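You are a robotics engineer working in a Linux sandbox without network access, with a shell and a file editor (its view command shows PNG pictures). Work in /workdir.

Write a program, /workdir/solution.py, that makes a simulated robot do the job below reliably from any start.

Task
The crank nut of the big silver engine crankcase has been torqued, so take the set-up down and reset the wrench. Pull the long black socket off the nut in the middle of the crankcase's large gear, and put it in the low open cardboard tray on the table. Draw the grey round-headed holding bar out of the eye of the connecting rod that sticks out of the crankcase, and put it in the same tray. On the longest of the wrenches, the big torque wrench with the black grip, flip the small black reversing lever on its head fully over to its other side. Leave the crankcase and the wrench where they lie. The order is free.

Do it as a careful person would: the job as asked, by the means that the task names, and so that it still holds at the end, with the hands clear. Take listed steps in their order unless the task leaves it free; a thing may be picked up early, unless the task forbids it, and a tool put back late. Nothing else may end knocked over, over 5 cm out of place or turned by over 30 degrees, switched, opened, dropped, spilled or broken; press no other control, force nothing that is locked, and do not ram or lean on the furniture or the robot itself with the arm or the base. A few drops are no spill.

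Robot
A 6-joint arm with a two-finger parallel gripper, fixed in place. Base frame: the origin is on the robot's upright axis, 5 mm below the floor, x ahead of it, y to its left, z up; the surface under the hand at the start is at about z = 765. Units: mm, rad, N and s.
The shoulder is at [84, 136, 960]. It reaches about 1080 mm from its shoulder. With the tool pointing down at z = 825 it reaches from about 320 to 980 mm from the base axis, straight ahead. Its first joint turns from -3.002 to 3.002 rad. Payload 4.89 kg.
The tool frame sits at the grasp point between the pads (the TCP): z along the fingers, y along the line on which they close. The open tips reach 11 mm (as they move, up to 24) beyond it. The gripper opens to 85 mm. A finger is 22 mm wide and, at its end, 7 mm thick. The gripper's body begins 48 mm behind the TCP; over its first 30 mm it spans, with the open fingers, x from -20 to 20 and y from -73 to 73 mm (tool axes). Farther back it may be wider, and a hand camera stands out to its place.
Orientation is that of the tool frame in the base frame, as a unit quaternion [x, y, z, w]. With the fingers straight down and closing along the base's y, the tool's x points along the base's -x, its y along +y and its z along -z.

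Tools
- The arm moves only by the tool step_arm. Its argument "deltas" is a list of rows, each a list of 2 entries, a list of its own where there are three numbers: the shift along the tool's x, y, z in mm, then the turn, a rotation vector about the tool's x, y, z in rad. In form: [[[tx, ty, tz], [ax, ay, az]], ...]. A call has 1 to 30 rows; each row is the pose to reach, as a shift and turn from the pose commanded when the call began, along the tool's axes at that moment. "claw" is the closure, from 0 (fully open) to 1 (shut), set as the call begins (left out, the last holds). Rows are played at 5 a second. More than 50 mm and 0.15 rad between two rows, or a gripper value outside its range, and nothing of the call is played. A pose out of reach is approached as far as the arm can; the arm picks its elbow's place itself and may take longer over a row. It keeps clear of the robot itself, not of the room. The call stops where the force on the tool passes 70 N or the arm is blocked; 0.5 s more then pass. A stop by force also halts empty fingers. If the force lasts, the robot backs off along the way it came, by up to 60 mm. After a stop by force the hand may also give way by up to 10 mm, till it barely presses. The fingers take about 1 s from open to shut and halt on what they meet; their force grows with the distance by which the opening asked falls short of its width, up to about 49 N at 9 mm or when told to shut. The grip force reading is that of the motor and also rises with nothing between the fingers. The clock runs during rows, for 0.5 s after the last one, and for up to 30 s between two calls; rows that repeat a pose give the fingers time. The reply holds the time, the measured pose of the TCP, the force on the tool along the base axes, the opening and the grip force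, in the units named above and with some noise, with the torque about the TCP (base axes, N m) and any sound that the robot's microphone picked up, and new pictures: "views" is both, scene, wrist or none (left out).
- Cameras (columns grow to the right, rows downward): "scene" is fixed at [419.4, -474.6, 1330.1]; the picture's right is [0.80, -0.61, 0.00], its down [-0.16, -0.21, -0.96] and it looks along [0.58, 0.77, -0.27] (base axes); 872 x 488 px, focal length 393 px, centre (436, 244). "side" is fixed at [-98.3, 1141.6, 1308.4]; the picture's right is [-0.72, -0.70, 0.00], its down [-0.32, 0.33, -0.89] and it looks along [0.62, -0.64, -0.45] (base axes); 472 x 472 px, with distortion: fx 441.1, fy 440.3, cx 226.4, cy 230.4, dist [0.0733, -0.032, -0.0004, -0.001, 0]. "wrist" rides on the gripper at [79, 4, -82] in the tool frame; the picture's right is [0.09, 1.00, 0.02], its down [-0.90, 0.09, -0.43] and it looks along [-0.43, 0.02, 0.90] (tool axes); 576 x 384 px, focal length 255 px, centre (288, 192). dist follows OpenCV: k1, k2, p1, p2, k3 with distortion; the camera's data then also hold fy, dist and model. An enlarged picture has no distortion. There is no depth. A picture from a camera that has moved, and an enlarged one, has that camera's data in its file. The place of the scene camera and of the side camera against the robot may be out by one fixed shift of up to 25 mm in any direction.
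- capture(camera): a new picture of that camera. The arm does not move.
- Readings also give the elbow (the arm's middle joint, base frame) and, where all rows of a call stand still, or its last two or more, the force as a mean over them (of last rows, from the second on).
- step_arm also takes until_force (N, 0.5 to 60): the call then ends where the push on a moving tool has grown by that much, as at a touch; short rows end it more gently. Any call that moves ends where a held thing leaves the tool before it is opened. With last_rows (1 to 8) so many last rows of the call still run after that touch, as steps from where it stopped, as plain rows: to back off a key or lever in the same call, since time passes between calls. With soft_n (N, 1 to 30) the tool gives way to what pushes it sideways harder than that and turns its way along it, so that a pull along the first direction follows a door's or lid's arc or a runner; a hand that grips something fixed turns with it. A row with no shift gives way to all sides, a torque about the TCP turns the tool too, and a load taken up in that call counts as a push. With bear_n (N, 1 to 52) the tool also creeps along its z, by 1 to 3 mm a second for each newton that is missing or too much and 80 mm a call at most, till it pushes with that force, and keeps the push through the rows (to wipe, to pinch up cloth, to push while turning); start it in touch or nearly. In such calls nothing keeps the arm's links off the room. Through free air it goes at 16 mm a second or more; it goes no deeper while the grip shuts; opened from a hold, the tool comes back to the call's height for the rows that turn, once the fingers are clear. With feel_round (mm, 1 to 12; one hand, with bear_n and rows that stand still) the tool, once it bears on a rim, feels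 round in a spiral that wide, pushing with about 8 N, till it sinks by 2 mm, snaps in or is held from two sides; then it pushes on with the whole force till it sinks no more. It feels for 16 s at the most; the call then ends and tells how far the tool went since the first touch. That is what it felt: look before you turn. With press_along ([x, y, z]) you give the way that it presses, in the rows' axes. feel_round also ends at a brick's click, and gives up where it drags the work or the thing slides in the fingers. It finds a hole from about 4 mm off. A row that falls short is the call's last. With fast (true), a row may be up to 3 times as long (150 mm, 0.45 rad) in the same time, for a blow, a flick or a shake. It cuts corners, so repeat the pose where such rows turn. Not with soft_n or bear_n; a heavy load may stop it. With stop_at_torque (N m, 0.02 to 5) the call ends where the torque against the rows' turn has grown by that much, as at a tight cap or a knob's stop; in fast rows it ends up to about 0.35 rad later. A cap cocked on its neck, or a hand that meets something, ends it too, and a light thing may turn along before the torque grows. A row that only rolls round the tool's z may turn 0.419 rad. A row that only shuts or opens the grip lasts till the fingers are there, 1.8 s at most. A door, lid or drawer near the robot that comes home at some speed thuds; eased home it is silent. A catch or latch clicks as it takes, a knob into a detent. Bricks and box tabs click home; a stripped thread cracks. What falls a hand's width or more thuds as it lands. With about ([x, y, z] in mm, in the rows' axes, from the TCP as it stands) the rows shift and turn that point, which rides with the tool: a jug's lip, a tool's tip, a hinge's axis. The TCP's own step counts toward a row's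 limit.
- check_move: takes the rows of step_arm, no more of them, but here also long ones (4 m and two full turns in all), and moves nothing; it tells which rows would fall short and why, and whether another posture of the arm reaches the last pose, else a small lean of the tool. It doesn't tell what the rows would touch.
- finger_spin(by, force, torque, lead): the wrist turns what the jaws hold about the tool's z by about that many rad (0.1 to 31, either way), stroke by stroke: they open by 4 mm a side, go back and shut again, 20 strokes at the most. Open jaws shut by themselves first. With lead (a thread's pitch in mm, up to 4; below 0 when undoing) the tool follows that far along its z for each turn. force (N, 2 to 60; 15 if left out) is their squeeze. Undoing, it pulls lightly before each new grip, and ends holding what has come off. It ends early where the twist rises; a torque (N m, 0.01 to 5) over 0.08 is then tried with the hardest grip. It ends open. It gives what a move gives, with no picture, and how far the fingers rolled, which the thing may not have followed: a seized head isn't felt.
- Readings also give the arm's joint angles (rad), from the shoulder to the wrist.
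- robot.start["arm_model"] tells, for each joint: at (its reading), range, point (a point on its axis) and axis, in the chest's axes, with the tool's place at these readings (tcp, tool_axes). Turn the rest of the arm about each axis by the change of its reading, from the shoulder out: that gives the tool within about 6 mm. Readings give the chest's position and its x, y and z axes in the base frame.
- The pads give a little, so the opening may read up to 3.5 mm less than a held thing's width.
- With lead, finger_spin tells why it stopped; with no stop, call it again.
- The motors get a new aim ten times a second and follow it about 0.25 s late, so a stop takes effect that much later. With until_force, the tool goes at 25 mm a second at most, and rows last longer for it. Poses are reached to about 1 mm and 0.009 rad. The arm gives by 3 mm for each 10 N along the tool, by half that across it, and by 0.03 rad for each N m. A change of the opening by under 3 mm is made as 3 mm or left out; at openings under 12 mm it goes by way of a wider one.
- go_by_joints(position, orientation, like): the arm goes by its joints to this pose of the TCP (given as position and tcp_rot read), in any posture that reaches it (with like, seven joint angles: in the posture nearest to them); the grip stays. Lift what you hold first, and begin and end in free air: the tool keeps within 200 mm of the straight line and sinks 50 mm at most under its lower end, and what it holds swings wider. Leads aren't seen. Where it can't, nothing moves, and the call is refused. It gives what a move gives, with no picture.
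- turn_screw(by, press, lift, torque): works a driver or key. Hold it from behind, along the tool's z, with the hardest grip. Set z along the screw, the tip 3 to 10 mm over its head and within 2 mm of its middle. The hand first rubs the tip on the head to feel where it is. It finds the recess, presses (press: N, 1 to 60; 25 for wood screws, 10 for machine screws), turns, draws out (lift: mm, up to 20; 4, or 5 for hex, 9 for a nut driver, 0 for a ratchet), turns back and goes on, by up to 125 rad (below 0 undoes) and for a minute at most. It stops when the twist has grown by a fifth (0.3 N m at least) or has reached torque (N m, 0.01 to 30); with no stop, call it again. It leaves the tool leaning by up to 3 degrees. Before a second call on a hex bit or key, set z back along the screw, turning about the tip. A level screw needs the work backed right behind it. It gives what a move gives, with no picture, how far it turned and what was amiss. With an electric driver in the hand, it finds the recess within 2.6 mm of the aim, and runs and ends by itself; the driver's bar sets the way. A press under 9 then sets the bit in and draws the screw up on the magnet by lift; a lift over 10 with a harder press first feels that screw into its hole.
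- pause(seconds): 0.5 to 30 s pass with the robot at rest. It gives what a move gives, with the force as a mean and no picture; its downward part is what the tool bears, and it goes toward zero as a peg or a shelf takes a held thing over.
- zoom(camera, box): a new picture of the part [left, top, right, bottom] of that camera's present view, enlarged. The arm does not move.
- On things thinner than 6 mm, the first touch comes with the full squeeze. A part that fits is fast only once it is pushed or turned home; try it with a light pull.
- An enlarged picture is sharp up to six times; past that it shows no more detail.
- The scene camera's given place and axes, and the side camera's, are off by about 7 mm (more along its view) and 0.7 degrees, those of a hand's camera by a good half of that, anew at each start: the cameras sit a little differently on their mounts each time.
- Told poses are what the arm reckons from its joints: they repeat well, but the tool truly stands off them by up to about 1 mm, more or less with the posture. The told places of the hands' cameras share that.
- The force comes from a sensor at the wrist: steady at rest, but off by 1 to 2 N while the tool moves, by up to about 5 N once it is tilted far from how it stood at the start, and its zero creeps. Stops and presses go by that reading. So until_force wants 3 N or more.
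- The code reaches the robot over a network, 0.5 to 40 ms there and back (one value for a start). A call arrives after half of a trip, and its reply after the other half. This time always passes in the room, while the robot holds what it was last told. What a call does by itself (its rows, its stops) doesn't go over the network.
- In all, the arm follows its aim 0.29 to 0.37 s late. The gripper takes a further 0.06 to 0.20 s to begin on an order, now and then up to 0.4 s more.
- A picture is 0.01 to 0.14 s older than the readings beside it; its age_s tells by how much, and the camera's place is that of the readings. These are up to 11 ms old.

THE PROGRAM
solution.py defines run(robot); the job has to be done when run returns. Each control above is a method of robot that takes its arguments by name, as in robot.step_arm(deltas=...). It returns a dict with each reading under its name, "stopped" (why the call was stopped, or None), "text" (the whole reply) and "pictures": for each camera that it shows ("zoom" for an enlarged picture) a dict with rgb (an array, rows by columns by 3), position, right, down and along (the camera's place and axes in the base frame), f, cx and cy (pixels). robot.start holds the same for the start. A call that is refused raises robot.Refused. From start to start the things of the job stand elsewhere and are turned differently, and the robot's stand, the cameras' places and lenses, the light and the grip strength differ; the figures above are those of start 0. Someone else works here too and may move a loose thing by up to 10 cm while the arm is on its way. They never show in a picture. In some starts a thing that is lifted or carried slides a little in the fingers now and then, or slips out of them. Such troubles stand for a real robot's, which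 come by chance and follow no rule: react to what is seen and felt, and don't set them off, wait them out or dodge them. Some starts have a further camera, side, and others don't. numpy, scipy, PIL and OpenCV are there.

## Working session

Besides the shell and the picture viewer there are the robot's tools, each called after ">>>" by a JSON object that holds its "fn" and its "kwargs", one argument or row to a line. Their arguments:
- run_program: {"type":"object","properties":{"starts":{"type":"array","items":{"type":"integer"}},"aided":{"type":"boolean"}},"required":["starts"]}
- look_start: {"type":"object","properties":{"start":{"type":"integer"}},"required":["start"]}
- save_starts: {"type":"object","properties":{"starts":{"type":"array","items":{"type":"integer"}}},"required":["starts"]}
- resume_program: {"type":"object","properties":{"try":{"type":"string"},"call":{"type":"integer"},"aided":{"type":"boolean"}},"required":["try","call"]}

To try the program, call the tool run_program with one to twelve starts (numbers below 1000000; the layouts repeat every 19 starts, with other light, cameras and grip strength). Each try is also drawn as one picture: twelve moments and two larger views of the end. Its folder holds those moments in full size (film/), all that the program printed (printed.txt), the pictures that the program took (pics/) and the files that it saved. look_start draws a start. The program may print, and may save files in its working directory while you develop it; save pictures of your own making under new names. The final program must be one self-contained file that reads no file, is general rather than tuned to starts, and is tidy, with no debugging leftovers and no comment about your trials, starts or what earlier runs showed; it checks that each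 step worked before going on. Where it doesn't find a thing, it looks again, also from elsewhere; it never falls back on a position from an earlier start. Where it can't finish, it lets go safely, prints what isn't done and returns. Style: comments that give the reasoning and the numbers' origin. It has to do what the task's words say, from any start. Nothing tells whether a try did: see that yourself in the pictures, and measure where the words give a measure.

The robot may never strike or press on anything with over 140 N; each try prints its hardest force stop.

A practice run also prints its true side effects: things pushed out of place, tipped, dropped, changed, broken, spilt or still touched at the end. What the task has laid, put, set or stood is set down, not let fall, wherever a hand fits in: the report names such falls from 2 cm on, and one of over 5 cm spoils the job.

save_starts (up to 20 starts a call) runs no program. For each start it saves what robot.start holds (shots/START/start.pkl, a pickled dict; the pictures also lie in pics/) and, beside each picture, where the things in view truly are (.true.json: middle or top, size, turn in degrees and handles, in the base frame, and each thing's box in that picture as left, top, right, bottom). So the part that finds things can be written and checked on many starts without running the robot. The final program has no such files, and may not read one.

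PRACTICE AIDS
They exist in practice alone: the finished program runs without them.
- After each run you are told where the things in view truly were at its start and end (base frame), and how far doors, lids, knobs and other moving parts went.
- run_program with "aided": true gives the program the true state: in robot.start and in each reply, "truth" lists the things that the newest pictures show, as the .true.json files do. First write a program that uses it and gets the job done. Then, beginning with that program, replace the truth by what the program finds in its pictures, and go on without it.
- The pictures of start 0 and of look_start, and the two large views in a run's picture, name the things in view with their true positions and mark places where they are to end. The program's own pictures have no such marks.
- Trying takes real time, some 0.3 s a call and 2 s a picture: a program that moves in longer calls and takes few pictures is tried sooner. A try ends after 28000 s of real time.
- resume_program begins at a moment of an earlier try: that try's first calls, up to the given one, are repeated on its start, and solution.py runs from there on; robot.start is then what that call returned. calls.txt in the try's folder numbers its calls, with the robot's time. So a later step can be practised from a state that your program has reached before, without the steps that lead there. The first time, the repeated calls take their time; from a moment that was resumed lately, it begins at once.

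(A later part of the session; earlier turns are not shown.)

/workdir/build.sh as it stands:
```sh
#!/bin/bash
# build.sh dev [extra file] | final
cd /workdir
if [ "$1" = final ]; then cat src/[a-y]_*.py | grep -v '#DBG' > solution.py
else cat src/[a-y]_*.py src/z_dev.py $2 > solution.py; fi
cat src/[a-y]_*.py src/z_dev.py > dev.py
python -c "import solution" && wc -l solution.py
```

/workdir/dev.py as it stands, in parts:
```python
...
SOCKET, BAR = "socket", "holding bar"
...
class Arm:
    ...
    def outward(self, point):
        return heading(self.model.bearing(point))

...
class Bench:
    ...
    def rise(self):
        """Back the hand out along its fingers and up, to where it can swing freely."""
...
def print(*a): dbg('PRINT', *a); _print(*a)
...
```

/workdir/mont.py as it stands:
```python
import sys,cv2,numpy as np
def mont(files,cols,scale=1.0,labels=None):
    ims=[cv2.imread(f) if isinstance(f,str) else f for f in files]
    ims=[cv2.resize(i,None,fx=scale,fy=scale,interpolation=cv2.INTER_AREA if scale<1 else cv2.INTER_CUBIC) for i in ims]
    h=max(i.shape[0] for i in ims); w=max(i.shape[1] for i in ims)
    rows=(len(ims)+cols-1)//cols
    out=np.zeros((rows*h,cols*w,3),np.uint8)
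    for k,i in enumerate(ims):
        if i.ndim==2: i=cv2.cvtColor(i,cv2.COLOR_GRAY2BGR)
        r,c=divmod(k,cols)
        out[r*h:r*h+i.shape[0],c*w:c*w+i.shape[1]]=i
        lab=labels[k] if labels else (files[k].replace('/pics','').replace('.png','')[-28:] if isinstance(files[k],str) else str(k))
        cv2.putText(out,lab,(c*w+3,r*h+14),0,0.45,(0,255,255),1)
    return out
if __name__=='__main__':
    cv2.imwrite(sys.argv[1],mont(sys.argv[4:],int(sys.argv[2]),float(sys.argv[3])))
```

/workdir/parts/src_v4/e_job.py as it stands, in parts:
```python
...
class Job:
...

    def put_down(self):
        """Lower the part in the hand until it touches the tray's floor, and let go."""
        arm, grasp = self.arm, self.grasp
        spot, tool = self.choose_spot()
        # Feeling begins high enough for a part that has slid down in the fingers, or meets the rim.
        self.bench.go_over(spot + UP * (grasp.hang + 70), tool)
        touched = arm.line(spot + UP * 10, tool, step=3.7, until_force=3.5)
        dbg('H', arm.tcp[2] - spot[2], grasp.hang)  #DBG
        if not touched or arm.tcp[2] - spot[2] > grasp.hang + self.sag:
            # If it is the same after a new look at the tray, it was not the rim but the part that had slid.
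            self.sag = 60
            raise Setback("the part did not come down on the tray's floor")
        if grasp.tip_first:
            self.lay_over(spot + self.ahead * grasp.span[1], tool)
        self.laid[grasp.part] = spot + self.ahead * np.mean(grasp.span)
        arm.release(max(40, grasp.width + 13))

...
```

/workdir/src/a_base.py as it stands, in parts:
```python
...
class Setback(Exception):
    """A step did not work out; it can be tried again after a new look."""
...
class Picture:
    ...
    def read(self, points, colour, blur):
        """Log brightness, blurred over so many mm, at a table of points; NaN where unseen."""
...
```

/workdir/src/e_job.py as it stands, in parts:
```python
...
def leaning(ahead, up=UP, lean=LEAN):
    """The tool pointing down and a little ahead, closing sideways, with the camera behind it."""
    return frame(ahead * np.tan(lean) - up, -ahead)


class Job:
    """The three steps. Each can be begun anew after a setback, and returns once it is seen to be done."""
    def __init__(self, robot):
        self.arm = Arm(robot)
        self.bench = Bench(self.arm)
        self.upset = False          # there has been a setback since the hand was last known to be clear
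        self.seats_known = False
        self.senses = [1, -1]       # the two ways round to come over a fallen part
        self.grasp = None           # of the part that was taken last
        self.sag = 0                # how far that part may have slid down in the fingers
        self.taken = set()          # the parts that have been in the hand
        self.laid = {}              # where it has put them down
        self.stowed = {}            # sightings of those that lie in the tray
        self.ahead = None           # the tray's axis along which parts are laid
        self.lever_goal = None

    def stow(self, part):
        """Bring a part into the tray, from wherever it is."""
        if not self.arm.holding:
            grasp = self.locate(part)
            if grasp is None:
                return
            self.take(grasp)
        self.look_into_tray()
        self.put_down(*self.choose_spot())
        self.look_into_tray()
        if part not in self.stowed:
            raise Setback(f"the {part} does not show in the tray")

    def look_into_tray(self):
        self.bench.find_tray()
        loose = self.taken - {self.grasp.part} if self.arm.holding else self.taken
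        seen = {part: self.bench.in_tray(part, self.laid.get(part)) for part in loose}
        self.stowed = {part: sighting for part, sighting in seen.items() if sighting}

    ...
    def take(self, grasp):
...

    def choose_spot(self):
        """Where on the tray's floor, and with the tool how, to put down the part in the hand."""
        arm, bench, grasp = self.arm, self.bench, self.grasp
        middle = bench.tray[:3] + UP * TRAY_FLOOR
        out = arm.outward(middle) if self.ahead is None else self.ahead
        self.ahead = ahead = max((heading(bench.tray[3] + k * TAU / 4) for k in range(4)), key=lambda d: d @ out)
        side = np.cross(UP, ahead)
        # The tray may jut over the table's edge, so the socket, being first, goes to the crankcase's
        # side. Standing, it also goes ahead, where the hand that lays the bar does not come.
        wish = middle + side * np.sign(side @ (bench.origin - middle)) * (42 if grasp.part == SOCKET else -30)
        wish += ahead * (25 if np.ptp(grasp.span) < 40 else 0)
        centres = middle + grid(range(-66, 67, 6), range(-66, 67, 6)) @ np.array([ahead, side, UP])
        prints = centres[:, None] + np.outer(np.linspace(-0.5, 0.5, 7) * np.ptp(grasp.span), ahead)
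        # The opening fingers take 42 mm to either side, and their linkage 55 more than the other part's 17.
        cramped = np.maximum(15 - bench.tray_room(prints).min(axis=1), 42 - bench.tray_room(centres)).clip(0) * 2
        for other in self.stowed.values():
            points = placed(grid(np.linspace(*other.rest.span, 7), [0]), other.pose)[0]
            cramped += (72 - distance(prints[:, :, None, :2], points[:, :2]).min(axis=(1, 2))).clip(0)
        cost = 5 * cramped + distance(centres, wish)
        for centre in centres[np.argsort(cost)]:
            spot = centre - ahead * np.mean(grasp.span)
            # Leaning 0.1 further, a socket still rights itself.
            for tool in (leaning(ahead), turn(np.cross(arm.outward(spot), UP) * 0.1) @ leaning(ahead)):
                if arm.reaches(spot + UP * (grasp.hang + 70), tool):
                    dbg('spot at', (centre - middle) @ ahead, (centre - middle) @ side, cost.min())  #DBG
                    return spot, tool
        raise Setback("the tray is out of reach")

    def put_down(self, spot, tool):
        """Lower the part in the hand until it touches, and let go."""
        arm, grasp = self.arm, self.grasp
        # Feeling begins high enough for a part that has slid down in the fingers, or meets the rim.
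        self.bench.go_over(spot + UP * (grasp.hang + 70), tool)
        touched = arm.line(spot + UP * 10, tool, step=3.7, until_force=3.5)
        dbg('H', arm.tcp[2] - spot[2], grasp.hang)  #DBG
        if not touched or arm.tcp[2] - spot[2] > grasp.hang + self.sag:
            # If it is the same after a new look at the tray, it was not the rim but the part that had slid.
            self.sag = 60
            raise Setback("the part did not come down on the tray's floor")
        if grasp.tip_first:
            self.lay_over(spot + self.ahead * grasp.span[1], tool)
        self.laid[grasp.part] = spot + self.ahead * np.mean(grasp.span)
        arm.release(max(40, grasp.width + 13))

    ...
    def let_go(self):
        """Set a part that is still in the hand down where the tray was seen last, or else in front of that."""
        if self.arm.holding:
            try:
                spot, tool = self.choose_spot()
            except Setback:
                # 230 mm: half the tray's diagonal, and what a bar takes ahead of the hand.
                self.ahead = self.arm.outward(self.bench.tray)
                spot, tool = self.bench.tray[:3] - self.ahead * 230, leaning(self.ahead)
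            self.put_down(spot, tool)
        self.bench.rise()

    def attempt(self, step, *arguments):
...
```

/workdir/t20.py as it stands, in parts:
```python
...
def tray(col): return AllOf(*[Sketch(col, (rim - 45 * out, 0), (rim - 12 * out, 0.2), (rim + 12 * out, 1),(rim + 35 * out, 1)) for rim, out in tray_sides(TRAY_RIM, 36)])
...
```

View /workdir/runs/026_start2019/film.png

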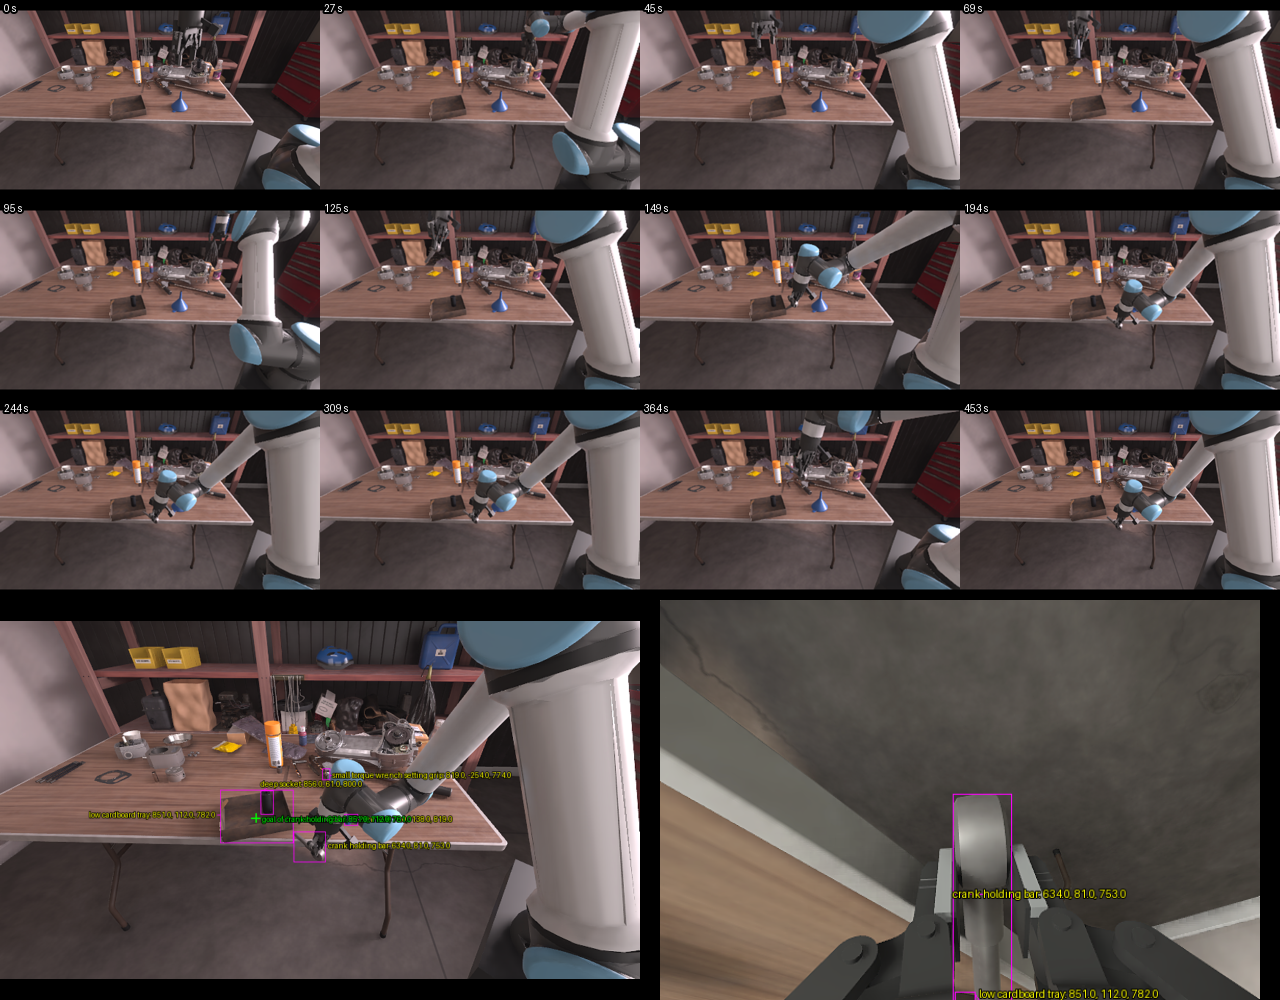

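```bash
cd /workdir && grep -n -B12 -A16 -m1 "head did not come down" runs/026_start2019/log.txt | cut -c1-210; tail -12 runs/026_start2019/log.txt | cut -c1-200
```

```text
121-  #86 t=144.6 n=5 {'claw': 1.0} [802.7, 142.9, 1186.0] F [-0.2, -0.8, -1.7] w 20.80 g 48.60 
122-   TRUE crank holding bar [656.0, 82.0, 1056.0] -82.00 44
123-  #87 t=146.8 n=8 {} [626.5, 77.5, 1096.4] F [0.2, 0.4, -1.8] w 20.80 g 48.50 
124-   TRUE crank holding bar [657.0, 85.0, 870.0] -82.00 44
125-  #88 t=149.1 n=8 {} [626.7, 80.4, 911.0] F [0.7, -0.5, -2.0] w 20.80 g 48.70 
126-   TRUE crank holding bar [657.0, 84.0, 803.0] -82.00 44
127-  #89 t=153.8 n=30 {'until_force': 3.5} [626.9, 79.1, 844.0] F [0.1, 0.2, -0.2] w 20.80 g 48.80 ["stopped in row 21: the force on the tool changed by as much as was asked; the commanded pose now lies on the
128-H 87.52 85
129-  #90 t=155.4 n=5 {'claw': 0.7764705882352941} [625.7, 79.1, 844.6] F [0.6, -0.3, -0.8] w 20.80 g 21.70 
130-   TRUE crank holding bar [635.0, 82.0, 758.0] -81.00 104
131-  #91 t=161.0 n=25 {'until_force': 16} [600.0, 76.0, 766.6] F [-2.2, 2.1, 9.0] w 20.80 g 21.90 
132-H 10.12
133:PRINT Setback: the bar's head did not come down.
134-  #92 t=163.0 n=0 {'seconds': 1.5} [600.1, 76.0, 766.4] F [-1.9, 2.1, 8.6] w 20.80 g 20.80 
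135-  #93 t=164.8 n=5 {'claw': 1.0} [600.1, 76.1, 766.5] F [-2.5, 2.3, 8.1] w 20.80 g 47.40 
136-   TRUE crank holding bar [620.0, 78.0, 811.0] -82.00 103
137-  #94 t=166.3 n=4 {} [585.4, 73.0, 820.6] F [1.1, -0.5, -2.2] w 20.80 g 47.10 
138-   TRUE crank holding bar [620.0, 78.0, 1087.0] -82.00 103
139-  #95 t=169.1 n=11 {} [584.9, 72.6, 1096.7] F [0.1, 0.3, -2.4] w 20.80 g 47.10 
140-   TRUE crank holding bar [661.0, 84.0, 1087.0] -82.00 103
141-  #96 t=170.5 n=4 {} [626.6, 79.0, 1096.1] F [-0.6, -0.1, -1.8] w 20.80 g 47.30 
142-   TRUE crank holding bar [661.0, 85.0, 902.0] -82.00 103
143-  #97 t=172.7 n=8 {} [626.5, 79.4, 911.5] F [0.3, -0.4, -1.5] w 20.80 g 47.10 
144-   TRUE crank holding bar [661.0, 84.0, 793.0] -82.00 103
145-  #98 t=179.3 n=30 {'until_force': 3.5} [626.1, 78.7, 802.8] F [0.0, -0.3, -1.7] w 20.80 g 47.30 
146-   TRUE crank holding bar [661.0, 84.0, 770.0] -82.00 103
147-  #99 t=181.6 n=11 {'until_force': 3.5} [626.6, 79.0, 779.1] F [0.6, -0.1, -1.9] w 20.80 g 47.30 ["stopped in row 9: the force on the tool changed by as much as was asked; the commanded pose now lies on the
148-H 22.62 85
149-   TRUE crank holding bar [661.0, 84.0, 778.0] -82.00 103
  #204 t=441.9 n=2 {} [626.6, 78.8, 795.1] F [0.3, -0.8, -2.8] w 21.10 g 47.30 
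   TRUE crank holding bar [635.0, 80.0, 782.0] -82.00 114
  #205 t=443.9 n=7 {'until_force': 5} [600.7, 75.4, 795.9] F [0.7, -0.6, -2.3] w 21.10 g 46.90 
   TRUE crank holding bar [635.0, 81.0, 773.0] -82.00 114
  #206 t=445.7 n=6 {'until_force': 5} [600.9, 75.3, 787.4] F [0.1, -0.6, -2.0] w 21.10 g 47.30 
  #207 t=447.3 n=5 {'claw': 0.7764705882352941} [601.0, 75.3, 786.7] F [-0.1, -0.6, -1.9] w 21.10 g 21.50 
   TRUE crank holding bar [634.0, 81.0, 753.0] -82.00 115
  #208 t=452.9 n=25 {'until_force': 16} [599.7, 75.9, 766.4] F [-3.0, 3.3, 5.4] w 21.10 g 20.70 
H 9.92
PRINT Setback: the bar's head did not come down.
PRINT Not done: the holding bar is not seen in the tray; the reversing lever is not seen at its other stop.
cpu 18.29
```

```bash
cd /workdir && python - <<'E'
def sub(path, a, b, n=1):
    s=open(path).read(); assert n is None or s.count(a)==n,(path,a,s.count(a)); open(path,'w').write(s.replace(a,b))
J='src/e_job.py'
sub(J,'''        """Set a part that is still in the hand down where the tray was seen last, or else in front of that."""
        if self.arm.holding:
            try:
                spot, tool = self.choose_spot()
            except Setback:
                # 230 mm: half the tray's diagonal, and what a bar takes ahead of the hand.
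                self.ahead = self.arm.outward(self.bench.tray)
                spot, tool = self.bench.tray[:3] - self.ahead * 230, leaning(self.ahead)
            self.put_down(spot, tool)
        self.bench.rise()
''','''        """Set a part that is still in the hand down at the place that was chosen for it last."""
        if self.arm.holding:
            self.put_down()
        self.bench.rise()
''')
sub(J,'''            self.take(grasp)
        self.look_into_tray()
        self.put_down(*self.choose_spot())
''','''            # Nothing is taken without a place for it. The tray may be moved meanwhile, so it is chosen twice.
            self.place = self.choose_place(grasp)
            self.take(grasp)
        self.look_into_tray()
        self.place = self.choose_place(self.grasp)
        self.put_down()
''')
sub(J,'''    def choose_spot(self):
        """Where on the tray's floor, and with the tool how, to put down the part in the hand."""
        arm, bench, grasp = self.arm, self.bench, self.grasp
''','''    def choose_place(self, grasp):
        """Where on the tray's floor, and with the tool how, to put a part down."""
        arm, bench = self.arm, self.bench
''')
sub(J,'''    def put_down(self, spot, tool):
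        """Lower the part in the hand until it touches, and let go."""
        arm, grasp = self.arm, self.grasp
''','''    def put_down(self):
        """Lower the part in the hand until it touches the tray's floor, and let go."""
        arm, grasp = self.arm, self.grasp
        spot, tool = self.place
''')
sub(J,'''        self.sag = 0                # how far that part may have slid down in the fingers
''','''        self.place = None           # where that part is to go
        self.sag = 0                # how far it may have slid down in the fingers
''')
sub('drop.py','self.choose_spot()','self.place')
E
cat > giveup.py <<'E'
# practice: the tray is out of reach once the bar is in the hand
_cs = Job.choose_place
def choose_place(self, grasp):
    if grasp.part == BAR and self.arm.holding: raise Setback("the tray is out of reach")
    return _cs(self, grasp)
Job.choose_place = choose_place
E
./build.sh dev giveup.py
```

```text
1237 solution.py
```

>>> {"fn": "run_program", "kwargs": {
  "starts": [2019],
  "aided": true
}}

```text
start 2019: the program ran to its end; ended at 219 s after 118 calls; force stops 0; side effects: none; picture: runs/027_start2019/film.png
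truly, at the start (base frame, mm): deep socket middle [694.0, -521.0, 957.0], turned -157.0 degrees; card tray top [851.0, 112.0, 761.0], turned 149.0 degrees; crank holding bar middle [614.0, -588.0, 895.0], turned -161.0 degrees; large torque wrench reversing lever middle [826.0, -368.0, 783.0], turned to -0.0 degrees (shut 0.0, open 50.0)
truly, at the end (base frame, mm): deep socket middle [854.0, 62.0, 800.0], turned -107.0 degrees; card tray top [851.0, 112.0, 761.0], turned 149.0 degrees; crank holding bar middle [873.0, 146.0, 776.0], turned -121.0 degrees; large torque wrench reversing lever middle [828.0, -374.0, 783.0], turned to 50.0 degrees (shut 0.0, open 50.0); large torque wrench square drive middle [857.0, -363.0, 788.0], turned to -0.0 degrees (shut 0.0, open 360.0); crank nut middle [698.0, -537.0, 927.0], turned -157.0 degrees; small idler gear middle [756.0, -573.0, 934.0], turned to -0.0 degrees (shut 0.0, open 360.0); large starter gear middle [700.0, -543.0, 913.0], turned to 0.0 degrees (shut 0.0, open 360.0); small torque wrench setting grip middle [819.0, -254.0, 774.0], turned to 0.0 degrees (shut 0.0, open 270.0); engine crankcase middle [846.0, -507.0, 850.0], turned -157.0 degrees; bubble wrap middle [921.0, -357.0, 760.0]; small torque wrench middle [959.0, -312.0, 774.0], turned 157.0 degrees; large torque wrench middle [711.0, -400.0, 771.0], turned -166.0 degrees; can lid middle [1115.0, -196.0, 939.0], turned -65.0 degrees; taper punch middle [946.0, -275.0, 764.0], turned 67.0 degrees; crankshaft middle [705.0, -563.0, 873.0], turned to -0.2 degrees (shut 0.0, open 360.0)
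truly, parts that move: large torque wrench reversing lever turns from 0 (shut) to 50 (open) degrees: -0 at the start, -0 to 50 on the way, 50 at the end; large starter gear turns from 0 (shut) to 360 (open) degrees: 0 at the start, 0 to 0 on the way, 0 at the end; small idler gear turns from 0 (shut) to 360 (open) degrees: -0 at the start, -0 to -0 on the way, -0 at the end; crankshaft turns from 0 (shut) to 360 (open) degrees: -0.2 at the start, -0.2 to -0.2 on the way, -0.2 at the end; connecting rod turns from 0 (shut) to 360 (open) degrees: -12.3 at the start, -12.3 to -12.3 on the way, -12.3 at the end; cam chain turns from -100 (shut) to 100 (open) degrees: -1.5 at the start, -1.5 to -1.5 on the way, -1.5 at the end; cam chain turns from -100 (shut) to 100 (open) degrees: 1.4 at the start, 1.4 to 1.4 on the way, 1.4 at the end; chain tensioner guide turns from 0 (shut) to 12 (open) degrees: -0 at the start, -0 to -0 on the way, -0 at the end
Setback: the tray is out of reach.
Setback: the tray is out of reach.
Setback: the tray is out of reach.
Setback: the tray is out of reach.
Setback: the tray is out of reach.
Not done: the holding bar is not seen in the tray.
```

```bash
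cd /workdir && ./build.sh dev drop.py
```

```text
1268 solution.py
```

>>> {"fn": "run_program", "kwargs": {
  "starts": [164,2001,2003,2008,2011],
  "aided": true
}}

```text
start 164: the program ran to its end; ended at 299 s after 143 calls; force stops 0; side effects: holding bar was dropped, not set down; crank holding bar was let fall 17 cm into its place; picture: runs/028_start164/film.png
truly, at the start (base frame, mm): deep socket middle [612.0, 604.0, 954.0], turned -67.0 degrees; card tray top [49.0, 680.0, 758.0], turned -96.0 degrees; crank holding bar middle [679.0, 525.0, 892.0], turned -70.0 degrees; large torque wrench reversing lever middle [457.0, 735.0, 780.0], turned to -0.0 degrees (shut 0.0, open 50.0); lube cap middle [173.0, 435.0, 844.0], turned 179.0 degrees; assembly lube bottle middle [173.0, 435.0, 799.0], turned 179.0 degrees; large torque wrench setting grip middle [550.0, 385.0, 772.0], turned to 0.0 degrees (shut 0.0, open 270.0)
truly, at the end (base frame, mm): deep socket middle [88.0, 674.0, 774.0], turned 174.0 degrees; card tray top [49.0, 679.0, 758.0], turned -96.0 degrees; crank holding bar middle [12.0, 681.0, 772.0], turned -7.0 degrees; large torque wrench reversing lever middle [457.0, 735.0, 780.0], turned to -0.0 degrees (shut 0.0, open 50.0); lube cap middle [173.0, 435.0, 844.0], turned 179.0 degrees; low cardboard tray middle [49.0, 679.0, 779.0], turned -96.0 degrees; assembly lube bottle middle [173.0, 435.0, 799.0], turned 179.0 degrees
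truly, parts that move: large torque wrench reversing lever turns from 0 (shut) to 50 (open) degrees: -0 at the start, -0 to -0 on the way, -0 at the end; large torque wrench setting grip turns from 0 (shut) to 270 (open) degrees: 0 at the start, 0 to 0 on the way, 0 at the end; large starter gear turns from 0 (shut) to 360 (open) degrees: 0 at the start, -0.1 to 0 on the way, -0.1 at the end; small idler gear turns from 0 (shut) to 360 (open) degrees: -0 at the start, -0 to 0.3 on the way, 0.3 at the end; crankshaft turns from 0 (shut) to 360 (open) degrees: -0.2 at the start, -0.2 to -0.2 on the way, -0.2 at the end; connecting rod turns from 0 (shut) to 360 (open) degrees: -12.3 at the start, -12.3 to -12.3 on the way, -12.3 at the end; cam chain turns from -100 (shut) to 100 (open) degrees: -1.5 at the start, -1.5 to -1.5 on the way, -1.5 at the end; cam chain turns from -100 (shut) to 100 (open) degrees: 1.4 at the start, 1.4 to 1.4 on the way, 1.4 at the end
PLAN {'socket': 25, 'holding bar': 'tray'}
Setback: the part has slipped out of the fingers.
Setback: the part has slipped out of the fingers.
Done: socket and bar are in the tray, and the lever is over.

start 2001: the program ran to its end; ended at 331 s after 155 calls; force stops 0; side effects: funnel tipped; funnel on the floor; funnel was pushed out of place; deep socket was dropped, not set down; holding bar was dropped, not set down; picture: runs/028_start2001/film.png
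truly, at the start (base frame, mm): deep socket middle [828.0, 134.0, 960.0], turned -114.0 degrees; card tray top [523.0, 612.0, 764.0], turned 152.0 degrees; crank holding bar middle [816.0, 31.0, 898.0], turned -118.0 degrees; large torque wrench reversing lever middle [820.0, 337.0, 786.0], turned to -0.0 degrees (shut 0.0, open 50.0); funnel middle [464.0, 322.0, 822.0], turned -140.0 degrees; low cardboard tray middle [523.0, 612.0, 786.0], turned 152.0 degrees
truly, at the end (base frame, mm): deep socket middle [561.0, 588.0, 780.0], turned -28.0 degrees; card tray top [523.0, 612.0, 764.0], turned 152.0 degrees; crank holding bar middle [500.0, 626.0, 775.0], turned 155.0 degrees; large torque wrench reversing lever middle [820.0, 337.0, 786.0], turned to -0.0 degrees (shut 0.0, open 50.0); low cardboard tray middle [523.0, 612.0, 786.0], turned 152.0 degrees
truly, parts that move: large torque wrench reversing lever turns from 0 (shut) to 50 (open) degrees: -0 at the start, -0 to -0 on the way, -0 at the end; large starter gear turns from 0 (shut) to 360 (open) degrees: 0 at the start, 0 to 0 on the way, 0 at the end; small idler gear turns from 0 (shut) to 360 (open) degrees: -0 at the start, -0 to -0 on the way, -0 at the end; crankshaft turns from 0 (shut) to 360 (open) degrees: -0.2 at the start, -0.2 to -0.2 on the way, -0.2 at the end; connecting rod turns from 0 (shut) to 360 (open) degrees: -12.3 at the start, -12.3 to -12.1 on the way, -12.3 at the end; cam chain turns from -100 (shut) to 100 (open) degrees: -1.5 at the start, -1.5 to -1.5 on the way, -1.5 at the end; chain tensioner guide turns from 0 (shut) to 12 (open) degrees: -0 at the start, -0 to -0 on the way, -0 at the end; cam chain turns from -100 (shut) to 100 (open) degrees: 1.4 at the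 start, 1.4 to 1.4 on the way, 1.4 at the end
PLAN {'socket': 0.4, 'holding bar': 140}
Setback: the part has slipped out of the fingers.
Setback: the part has slipped out of the fingers.
Done: socket and bar are in the tray, and the lever is over.

start 2003: the program ran to its end; ended at 777 s after 367 calls; force stops 0; side effects: holding bar was dropped, not set down; deep socket was dropped, not set down; picture: runs/028_start2003/film.png
truly, at the start (base frame, mm): deep socket middle [435.0, 720.0, 952.0], turned -63.0 degrees; card tray top [37.0, 630.0, 756.0], turned -24.0 degrees; crank holding bar middle [508.0, 646.0, 890.0], turned -66.0 degrees; large torque wrench reversing lever middle [272.0, 840.0, 778.0], turned to -0.0 degrees (shut 0.0, open 50.0); lid middle [267.0, 392.0, 967.0], turned 79.0 degrees; motor oil bottle middle [267.0, 392.0, 863.0], turned 79.0 degrees; large torque wrench setting grip middle [389.0, 497.0, 770.0], turned to 0.0 degrees (shut 0.0, open 270.0)
truly, at the end (base frame, mm): deep socket middle [70.0, 615.0, 772.0], turned 155.0 degrees; card tray top [37.0, 630.0, 756.0], turned -24.0 degrees; crank holding bar middle [532.0, 471.0, 763.0], turned 48.0 degrees; large torque wrench reversing lever middle [272.0, 840.0, 778.0], turned to 0.0 degrees (shut 0.0, open 50.0); crank nut middle [450.0, 726.0, 922.0], turned -63.0 degrees; large starter gear middle [457.0, 728.0, 908.0], turned to 0.0 degrees (shut 0.0, open 360.0); small idler gear middle [482.0, 787.0, 928.0], turned to -0.0 degrees (shut 0.0, open 360.0); connecting rod middle [495.0, 679.0, 870.0], turned to -9.8 degrees (shut 0.0, open 360.0); crankshaft middle [476.0, 735.0, 868.0], turned to -0.2 degrees (shut 0.0, open 360.0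); chain tensioner guide middle [589.0, 654.0, 866.0], turned to -0.0 degrees (shut 0.0, open 12.0); bottle cap middle [691.0, 693.0, 940.0], turned -38.0 degrees; cam chain middle [539.0, 671.0, 834.0], turned to -1.5 degrees (shut -100.0, open 100.0); cam chain middle [519.0, 654.0, 821.0], turned to 1.4 degrees (shut -100.0, open 100.0); cam chain middle [500.0, 638.0, 810.0], turned to -5.6 degrees (shut -100.0, open 100.0); cam chain middle [483.0, 625.0, 800.0], turned to -3.1 degrees (shut -100.0, open 100.0); engine crankcase middle [409.0, 871.0, 845.0], turned -62.0 degrees
truly, parts that move: large torque wrench reversing lever turns from 0 (shut) to 50 (open) degrees: -0 at the start, -0 to -0 on the way, 0 at the end; large torque wrench setting grip turns from 0 (shut) to 270 (open) degrees: 0 at the start, 0 to 0.1 on the way, 0.1 at the end; large starter gear turns from 0 (shut) to 360 (open) degrees: 0 at the start, 0 to 0 on the way, 0 at the end; small idler gear turns from 0 (shut) to 360 (open) degrees: -0 at the start, -0 to -0 on the way, -0 at the end; crankshaft turns from 0 (shut) to 360 (open) degrees: -0.2 at the start, -0.2 to -0.2 on the way, -0.2 at the end; connecting rod turns from 0 (shut) to 360 (open) degrees: -12.3 at the start, -12.3 to -9.8 on the way, -9.8 at the end; cam chain turns from -100 (shut) to 100 (open) degrees: -1.5 at the start, -1.5 to -1.5 on the way, -1.5 at the end; cam chain turns from -100 (shut) to 100 (open) degrees: 1.4 at the start, 1.4 to 1.4 on the way, 1.4 at the end
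PLAN {'socket': 50, 'holding bar': 90}
Setback: the part has slipped out of the fingers.
Setback: the arm was stopped: stopped in row 20: the arm was blocked (forearm on something outside); the commanded pose is now the measured one.
Setback: the part has slipped out of the fingers.
Setback: the fingers missed the holding bar.
Setback: the fingers missed the holding bar.
Setback: the fingers missed the holding bar.
Setback: the fingers missed the holding bar.
Not done: the holding bar is not seen in the tray.

start 2008: the program ran to its end; ended at 299 s after 146 calls; force stops 0; side effects: holding bar was dropped, not set down; deep socket was dropped, not set down; picture: runs/028_start2008/film.png
truly, at the start (base frame, mm): deep socket middle [586.0, 650.0, 963.0], turned -69.0 degrees; card tray top [116.0, 578.0, 767.0], turned 38.0 degrees; crank holding bar middle [650.0, 568.0, 901.0], turned -73.0 degrees; large torque wrench reversing lever middle [437.0, 788.0, 789.0], turned to -0.0 degrees (shut 0.0, open 50.0); lid middle [398.0, 413.0, 978.0], turned 157.0 degrees; motor oil bottle middle [398.0, 413.0, 874.0], turned 157.0 degrees
truly, at the end (base frame, mm): deep socket middle [152.0, 606.0, 783.0], turned 38.0 degrees; card tray top [116.0, 578.0, 766.0], turned 38.0 degrees; crank holding bar middle [94.0, 562.0, 777.0], turned -142.0 degrees; large torque wrench reversing lever middle [439.0, 788.0, 789.0], turned to 0.0 degrees (shut 0.0, open 50.0); lid middle [388.0, 414.0, 978.0], turned 158.0 degrees; low cardboard tray middle [116.0, 578.0, 788.0], turned 38.0 degrees; motor oil bottle middle [388.0, 414.0, 874.0], turned 158.0 degrees
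truly, parts that move: large torque wrench reversing lever turns from 0 (shut) to 50 (open) degrees: -0 at the start, -0 to -0 on the way, 0 at the end; large starter gear turns from 0 (shut) to 360 (open) degrees: 0 at the start, 0 to 0 on the way, 0 at the end; small idler gear turns from 0 (shut) to 360 (open) degrees: -0 at the start, -0 to -0 on the way, -0 at the end; crankshaft turns from 0 (shut) to 360 (open) degrees: -0.2 at the start, -0.2 to -0.2 on the way, -0.2 at the end; connecting rod turns from 0 (shut) to 360 (open) degrees: -12.3 at the start, -12.3 to -12.3 on the way, -12.3 at the end; cam chain turns from -100 (shut) to 100 (open) degrees: -1.5 at the start, -1.5 to -1.5 on the way, -1.5 at the end; cam chain turns from -100 (shut) to 100 (open) degrees: 1.4 at the start, 1.4 to 1.4 on the way, 1.4 at the end; chain tensioner guide turns from 0 (shut) to 12 (open) degrees: -0 at the start, -0 to -0 on the way, -0 at the end
PLAN {'socket': 50, 'holding bar': 0.4}
Setback: the part has slipped out of the fingers.
Setback: the part has slipped out of the fingers.
Done: socket and bar are in the tray, and the lever is over.

start 2011: the program ran to its end; ended at 379 s after 183 calls; force stops 0; side effects: holding bar was dropped, not set down; deep socket was dropped, not set down; picture: runs/028_start2011/film.png
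truly, at the start (base frame, mm): deep socket middle [770.0, 274.0, 959.0], turned -106.0 degrees; card tray top [396.0, 764.0, 763.0], turned -172.0 degrees; crank holding bar middle [772.0, 170.0, 897.0], turned -109.0 degrees; large torque wrench reversing lever middle [733.0, 473.0, 785.0], turned to -0.0 degrees (shut 0.0, open 50.0); large starter gear middle [791.0, 265.0, 915.0], turned to 0.0 degrees (shut 0.0, open 360.0); connecting rod middle [783.0, 202.0, 875.0], turned to -12.3 degrees (shut 0.0, open 360.0); measuring jug middle [403.0, 427.0, 831.0], turned 143.0 degrees; small idler gear middle [849.0, 290.0, 935.0], turned to -0.0 degrees (shut 0.0, open 360.0); crankshaft middle [810.0, 257.0, 875.0], turned to -0.2 degrees (shut 0.0, open 360.0); large torque wrench setting grip middle [584.0, 143.0, 777.0], turned to 0.0 degrees (shut 0.0, open 270.0); cam chain middle [740.0, 171.0, 807.0], turned to -3.1 degrees (shut -100.0, open 100.0); cam chain middle [761.0, 170.0, 817.0], turned to -5.5 degrees (shut -100.0, open 100.0); cam chain middle [785.0, 168.0, 828.0], turned to 1.4 degrees (shut -100.0, open 100.0); cam chain middle [811.0, 166.0, 841.0], turned to -1.5 degrees (shut -100.0, open 100.0); large torque wrench middle [685.0, 363.0, 773.0], turned -115.0 degrees; chain tensioner guide middle [836.0, 120.0, 873.0], turned to -0.0 degrees (shut 0.0, open 12.0)
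truly, at the end (base frame, mm): deep socket middle [439.0, 771.0, 779.0], turned -172.0 degrees; card tray top [396.0, 764.0, 763.0], turned -172.0 degrees; crank holding bar middle [365.0, 762.0, 773.0], turned -120.0 degrees; large torque wrench reversing lever middle [735.0, 472.0, 785.0], turned to 0.0 degrees (shut 0.0, open 50.0); low cardboard tray middle [396.0, 764.0, 784.0], turned -172.0 degrees
truly, parts that move: large torque wrench reversing lever turns from 0 (shut) to 50 (open) degrees: -0 at the start, -0 to -0 on the way, 0 at the end; large starter gear turns from 0 (shut) to 360 (open) degrees: 0 at the start, 0 to 0 on the way, 0 at the end; connecting rod turns from 0 (shut) to 360 (open) degrees: -12.3 at the start, -12.3 to -12.3 on the way, -12.3 at the end; small idler gear turns from 0 (shut) to 360 (open) degrees: -0 at the start, -0 to -0 on the way, -0 at the end; crankshaft turns from 0 (shut) to 360 (open) degrees: -0.2 at the start, -0.2 to -0.2 on the way, -0.2 at the end; large torque wrench setting grip turns from 0 (shut) to 270 (open) degrees: 0 at the start, 0 to 0 on the way, 0 at the end; cam chain turns from -100 (shut) to 100 (open) degrees: -3.1 at the start, -3.1 to -3.1 on the way, -3.1 at the end; cam chain turns from -100 (shut) to 100 (open) degrees: -5.5 at the start, -5.6 to -5.5 on the way, -5.6 at the end
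PLAN {'socket': 50, 'holding bar': 0.4}
Setback: the part has slipped out of the fingers.
Setback: the hand met something on its way to the socket.
Setback: the part has slipped out of the fingers.
Done: socket and bar are in the tray, and the lever is over.
```

```bash
cd /workdir && grep -n -E "DROPPED|PRINT|^spot |^new|fallen" runs/028_start2003/log.txt | cut -c1-260 | head -70; python - <<'E'
import keep,inspect
print(inspect.getsource(keep))
E
```

```text
40:spot at 24.00 -42.00 1.00
45:DROPPED at [ 404.3  710.8 1013.9] 0.00
48:PRINT Setback: the part has slipped out of the fingers.
77:spot socket [(0.24, 1, array([ 41.2 , 530.06, 772.  ,   2.71])), (0.17, 1, array([122.2 , 699.24, 772.  ,   2.76])), (0.16, 0, array([129.34, 668.15, 794.5 ,   0.19]))]
80:spot socket [(0.66, 1, array([292.95, 521.71, 768.  ,   1.87])), (0.32, 1, array([150.51, 799.03, 768.  ,   1.24])), (0.28, 1, array([402.92, 472.78, 768.  ,   1.94]))]
81:new? [292.95 521.71 768.     1.87] [0.017542140841116508, 0.015855808819304904]
82:new? [150.51 799.03 768.     1.24] [0.7129365539472334, 0.7224086612858749]
83:new? [402.92 472.78 768.     1.94] [0.6787683838525918, 0.6558960784676862]
84:new? [405.93 813.08 768.     0.42] [0.2729538750456738, 0.2744583786334276]
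87:spot socket [(0.78, 1, array([293.74, 520.61, 768.  ,   1.86])), (0.25, 1, array([297.62, 507.97, 768.  ,   1.85])), (0.24, 0, array([298.11, 501.07, 790.5 ,  -0.03]))]
88:new? [293.74 520.61 768.     1.86] [0.008559424476386234, 0.007059203476792497]
89:new? [297.62 507.97 768.     1.85] [-0.019433470730336914, -0.041234411263698804]
90:new? [298.11 501.07 790.5   -0.03] [-0.007840909560846356, -0.006543443249882975]
91:new? [290.96 524.7  790.5   -0.15] [0.03571426820970187, 0.04448369264153589]
97:spot at -0.00 -42.00 0.00
99:PRINT Setback: the arm was stopped: stopped in row 20: the arm was blocked (forearm on something outside); the commanded pose is now the measured one.
128:spot socket [(0.24, 1, array([ 42.13, 529.85, 772.56,   2.69])), (0.18, 1, array([123.42, 700.2 , 772.56,   2.74])), (0.15, 0, array([131.32, 671.16, 795.06,   0.19]))]
131:spot socket [(0.66, 1, array([293.17, 521.31, 768.56,   1.87])), (0.34, 1, array([150.27, 798.3 , 768.56,   1.26])), (0.29, 1, array([404.47, 472.96, 768.56,   1.92]))]
132:new? [293.17 521.31 768.56   1.87] [0.02032078465322244, 0.01800877078914237]
133:new? [150.27 798.3  768.56   1.26] [0.7123696535644062, 0.7229070699527042]
134:new? [404.47 472.96 768.56   1.92] [0.6798600137239171, 0.6568165220997517]
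137:spot socket [(0.79, 1, array([293.71, 520.47, 768.56,   1.86])), (0.25, 1, array([297.72, 507.96, 768.56,   1.85])), (0.24, 0, array([298.44, 501.36, 791.06,  -0.01]))]
138:new? [293.71 520.47 768.56   1.86] [0.00822474244962903, 0.0060893370347919]
139:new? [297.72 507.96 768.56   1.85] [-0.01950686355705143, -0.04085853320046849]
140:new? [298.44 501.36 791.06  -0.01] [-0.005935792276756369, -0.006644415489463452]
141:new? [290.95 524.63 791.06  -0.14] [0.035681211846984584, 0.04434823864905434]
148:spot at -0.00 -42.00 0.00
164:spot at -0.00 -42.00 0.00
178:spot socket [(0.74, 1, array([ 68.65, 615.24, 772.56,   1.14])), (0.24, 1, array([ 42.33, 529.78, 772.56,   2.7 ])), (0.22, 0, array([ 59.24, 592.69, 795.06,  -0.13]))]
183:spot at -0.00 36.00 6.00
188:DROPPED at [ 438.9  625.2 1009.2] 0.00
191:PRINT Setback: the part has slipped out of the fingers.
220:spot holding bar [(0.21, 0, array([ 77.19, 628.52, 771.12,   1.11])), (0.18, 0, array([ 68.54, 605.16, 771.12,   4.28])), (0.12, 1, array([ 56.47, 602.57, 766.12,   1.14]))]
221:spot socket [(0.74, 1, array([ 68.02, 615.4 , 772.12,   1.14])), (0.25, 1, array([ 40.77, 530.02, 772.12,   2.71])), (0.21, 0, array([ 57.63, 589.37, 794.62,  -0.05]))]
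224:spot holding bar [(0.28, 0, array([694.22, 617.28, 767.12,   3.9 ])), (0.23, 1, array([659.06, 583.49, 762.12,   0.8 ])), (0.22, 1, array([622.34, 547.55, 762.12,   0.79]))]
225:new? [694.22 617.28 767.12   3.9 ] [0.7067377048258435, 0.8156811092003198]
228:spot holding bar [(0.23, 1, array([675.65, 606.16, 762.12,   0.79])), (0.22, 1, array([667.03, 597.13, 762.12,   0.8 ])), (0.22, 1, array([599.9 , 528.32, 762.12,   0.83]))]
231:spot holding bar [(0.21, 1, array([514.02, 432.88, 762.12,   3.92])), (0.21, 1, array([662.72, 582.79, 762.12,   0.75])), (0.2, 1, array([684.52, 600.51, 762.12,   0.78]))]
234:spot holding bar [(0.2, 1, array([720.43, 629.72, 762.12,   0.77])), (0.19, 1, array([518.71, 428.67, 762.12,   3.93])), (0.19, 1, array([704.99, 613.94, 762.12,   0.78]))]
237:spot holding bar [(0.22, 1, array([364.47, 575.99, 762.12,   1.94])), (0.18, 1, array([-372.57,  849.19,  762.12,    2.37])), (0.18, 1, array([381.34, 534.01, 762.12,   1.84]))]
240:spot holding bar [(0.19, 1, array([-409.39,  883.44,  762.12,    2.34])), (0.17, 1, array([363.61, 578.43, 762.12,   1.94])), (0.17, 1, array([-403.91,  874.25,  762.12,    2.32]))]
243:spot holding bar [(0.15, 1, array([624.  , 517.37, 762.12,   0.76])), (0.13, 1, array([583.52, 476.95, 762.12,   0.76])), (0.12, 0, array([616.88, 514.04, 767.12,   0.73]))]
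246:spot holding bar [(0.18, 1, array([481.71, 389.26, 762.12,   0.78])), (0.17, 1, array([373.04, 534.76, 762.12,   1.84])), (0.17, 1, array([337.9 , 245.56, 762.12,   3.91]))]
249:spot holding bar [(0.27, 1, array([278.18, 836.48, 762.12,   4.98])), (0.24, 1, array([-151.39,  635.82,  762.12,    2.32])), (0.22, 1, array([661.07, 582.44, 762.12,   0.81]))]
250:new? [278.18 836.48 762.12   4.98] [0.6499434825104744, 0.6341706747570893]
253:spot holding bar [(0.2, 1, array([499.35, 433.56, 762.12,   3.96])), (0.2, 0, array([-381.22,  858.79,  767.12,    5.49])), (0.19, 1, array([-377.13,  855.  ,  762.12,    2.36]))]
258:spot at 0.00 36.00 6.00
261:PRINT Setback: the fingers missed the holding bar.
290:spot holding bar [(0.22, 0, array([ 76.96, 628.28, 771.33,   1.11])), (0.18, 0, array([ 67.95, 604.78, 771.33,   4.27])), (0.13, 1, array([ 82.7 , 639.33, 766.33,   4.28]))]
291:spot socket [(0.73, 1, array([ 67.66, 614.85, 772.33,   1.14])), (0.24, 1, array([ 41.3 , 529.94, 772.33,   2.71])), (0.21, 0, array([ 57.46, 588.96, 794.83,  -0.03]))]
294:spot holding bar [(0.26, 1, array([278.96, 830.54, 762.33,   5.01])), (0.23, 1, array([677.49, 601.27, 762.33,   0.78])), (0.23, 1, array([675.08, 599.17, 762.33,   0.77]))]
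295:new? [278.96 830.54 762.33   5.01] [0.622692809897327, 0.6581473883467024]
298:spot holding bar [(0.23, 1, array([675.49, 603.95, 762.33,   0.78])), (0.22, 0, array([251.48, 388.83, 767.33,   4.59])), (0.22, 1, array([598.83, 527.55, 762.33,   0.8 ]))]
301:spot holding bar [(0.22, 1, array([513.99, 433.42, 762.33,   3.91])), (0.21, 1, array([663.84, 582.08, 762.33,   0.79])), (0.21, 1, array([683.74, 600.96, 762.33,   0.78]))]
304:spot holding bar [(0.19, 1, array([518.66, 429.47, 762.33,   3.93])), (0.19, 1, array([732.89, 640.81, 762.33,   0.79])), (0.18, 1, array([684.38, 593.16, 762.33,   0.78]))]
307:spot holding bar [(0.24, 1, array([162.44, 817.46, 762.33,   4.41])), (0.2, 1, array([363.32, 578.94, 762.33,   1.94])), (0.18, 1, array([-359.83,  835.7 ,  762.33,    2.34]))]
310:spot holding bar [(0.2, 1, array([-414.24,  888.55,  762.33,    2.35])), (0.19, 1, array([-370.21,  845.6 ,  762.33,    2.35])), (0.18, 0, array([-400.96,  873.97,  767.33,    2.33]))]
313:spot holding bar [(0.15, 0, array([502.25, 399.97, 767.33,   3.96])), (0.13, 1, array([584.88, 477.94, 762.33,   0.76])), (0.12, 0, array([616.93, 513.47, 767.33,   0.73]))]
316:spot holding bar [(0.18, 1, array([478.36, 385.02, 762.33,   0.78])), (0.16, 0, array([397.59, 302.39, 767.33,   0.83])), (0.16, 1, array([366.92, 274.98, 762.33,   3.92]))]
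319:spot holding bar [(0.25, 0, array([676.7 , 597.75, 767.33,   3.92])), (0.23, 1, array([-144.56,  630.2 ,  762.33,    2.32])), (0.22, 1, array([652.99, 574.94, 762.33,   0.78]))]
322:spot holding bar [(0.2, 1, array([366.71, 573.77, 762.33,   1.91])), (0.18, 1, array([-375.87,  854.71,  762.33,    2.34])), (0.17, 1, array([372.13, 561.66, 762.33,   1.93]))]
327:spot at 0.00 36.00 6.00
330:PRINT Setback: the fingers missed the holding bar.
359:spot holding bar [(0.22, 0, array([ 77.51, 627.84, 771.33,   1.11])), (0.2, 0, array([ 67.64, 605.01, 771.33,   4.3 ])), (0.13, 1, array([ 82.29, 636.41, 766.33,   4.27]))]
360:spot socket [(0.74, 1, array([ 67.75, 614.81, 772.33,   1.15])), (0.24, 1, array([ 41.6 , 529.9 , 772.33,   2.71])), (0.21, 0, array([ 57.94, 590.34, 794.83,  -0.06]))]
363:spot holding bar [(0.28, 0, array([694.61, 616.41, 767.33,   3.88])), (0.24, 1, array([680.92, 604.21, 762.33,   0.77])), (0.23, 1, array([680.72, 604.36, 762.33,   0.76]))]
364:new? [694.61 616.41 767.33   3.88] [0.7085638664811681, 0.8140993364041276]
367:spot holding bar [(0.24, 1, array([675.83, 603.75, 762.33,   0.79])), (0.22, 1, array([598.43, 524.92, 762.33,   0.83])), (0.21, 0, array([669.18, 599.86, 767.33,   0.74]))]
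370:spot holding bar [(0.21, 1, array([663.68, 582.05, 762.33,   0.75])), (0.21, 1, array([678.73, 597.49, 762.33,   0.76])), (0.2, 1, array([514.71, 433.65, 762.33,   3.93]))]
373:spot holding bar [(0.19, 1, array([731.02, 638.37, 762.33,   0.78])), (0.18, 1, array([704.24, 611.57, 762.33,   0.78])), (0.18, 1, array([704.52, 611.87, 762.33,   0.78]))]
import pickle,glob,numpy as np,cv2,importlib
import dev
from dev import *
from mont import mont
import builtins; print=builtins.print
def pics(d,tag=None):
    out=[]
    for data,tcp,tool,op,mount,t in pickle.load(open(d+'/keep.pkl','rb')):
        if tag is None or t==tag:
            p=Picture(data,tcp,tool,op,mount); p.rgb=data['rgb']; p.tag=t; p.tcp=tcp; p.truth=data.get('truth'); p.opening=op; out.append(p)
    dev.KEEP.clear()
    return out
def runs(pat): return sorted(glob.glob('runs/'+pat))
def draw(p,pts,col=(255,0,0),im=None,r=1):
    im=p.rgb.copy() if im is None else im
    for u,v in p.pixels(np.reshape(pts,(-1,3))): cv2.circle(im,(int(round(u)),int(round(v))),r,col,-1)
    return im
def save(ims,name,cols=3,scale=1):
    from PIL import Image
    ims=[cv2.resize(i,None,fx=scale,fy=scale,interpolation=cv2.INTER_AREA if scale<1 else cv2.INTER_CUBIC) for i in ims]
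    while len(ims)%cols: ims.append(ims[0]*0)
    Image.fromarray(np.vstack([np.hstack(ims[i:i+cols]) for i in range(0,len(ims),cols)])).save(name)
```

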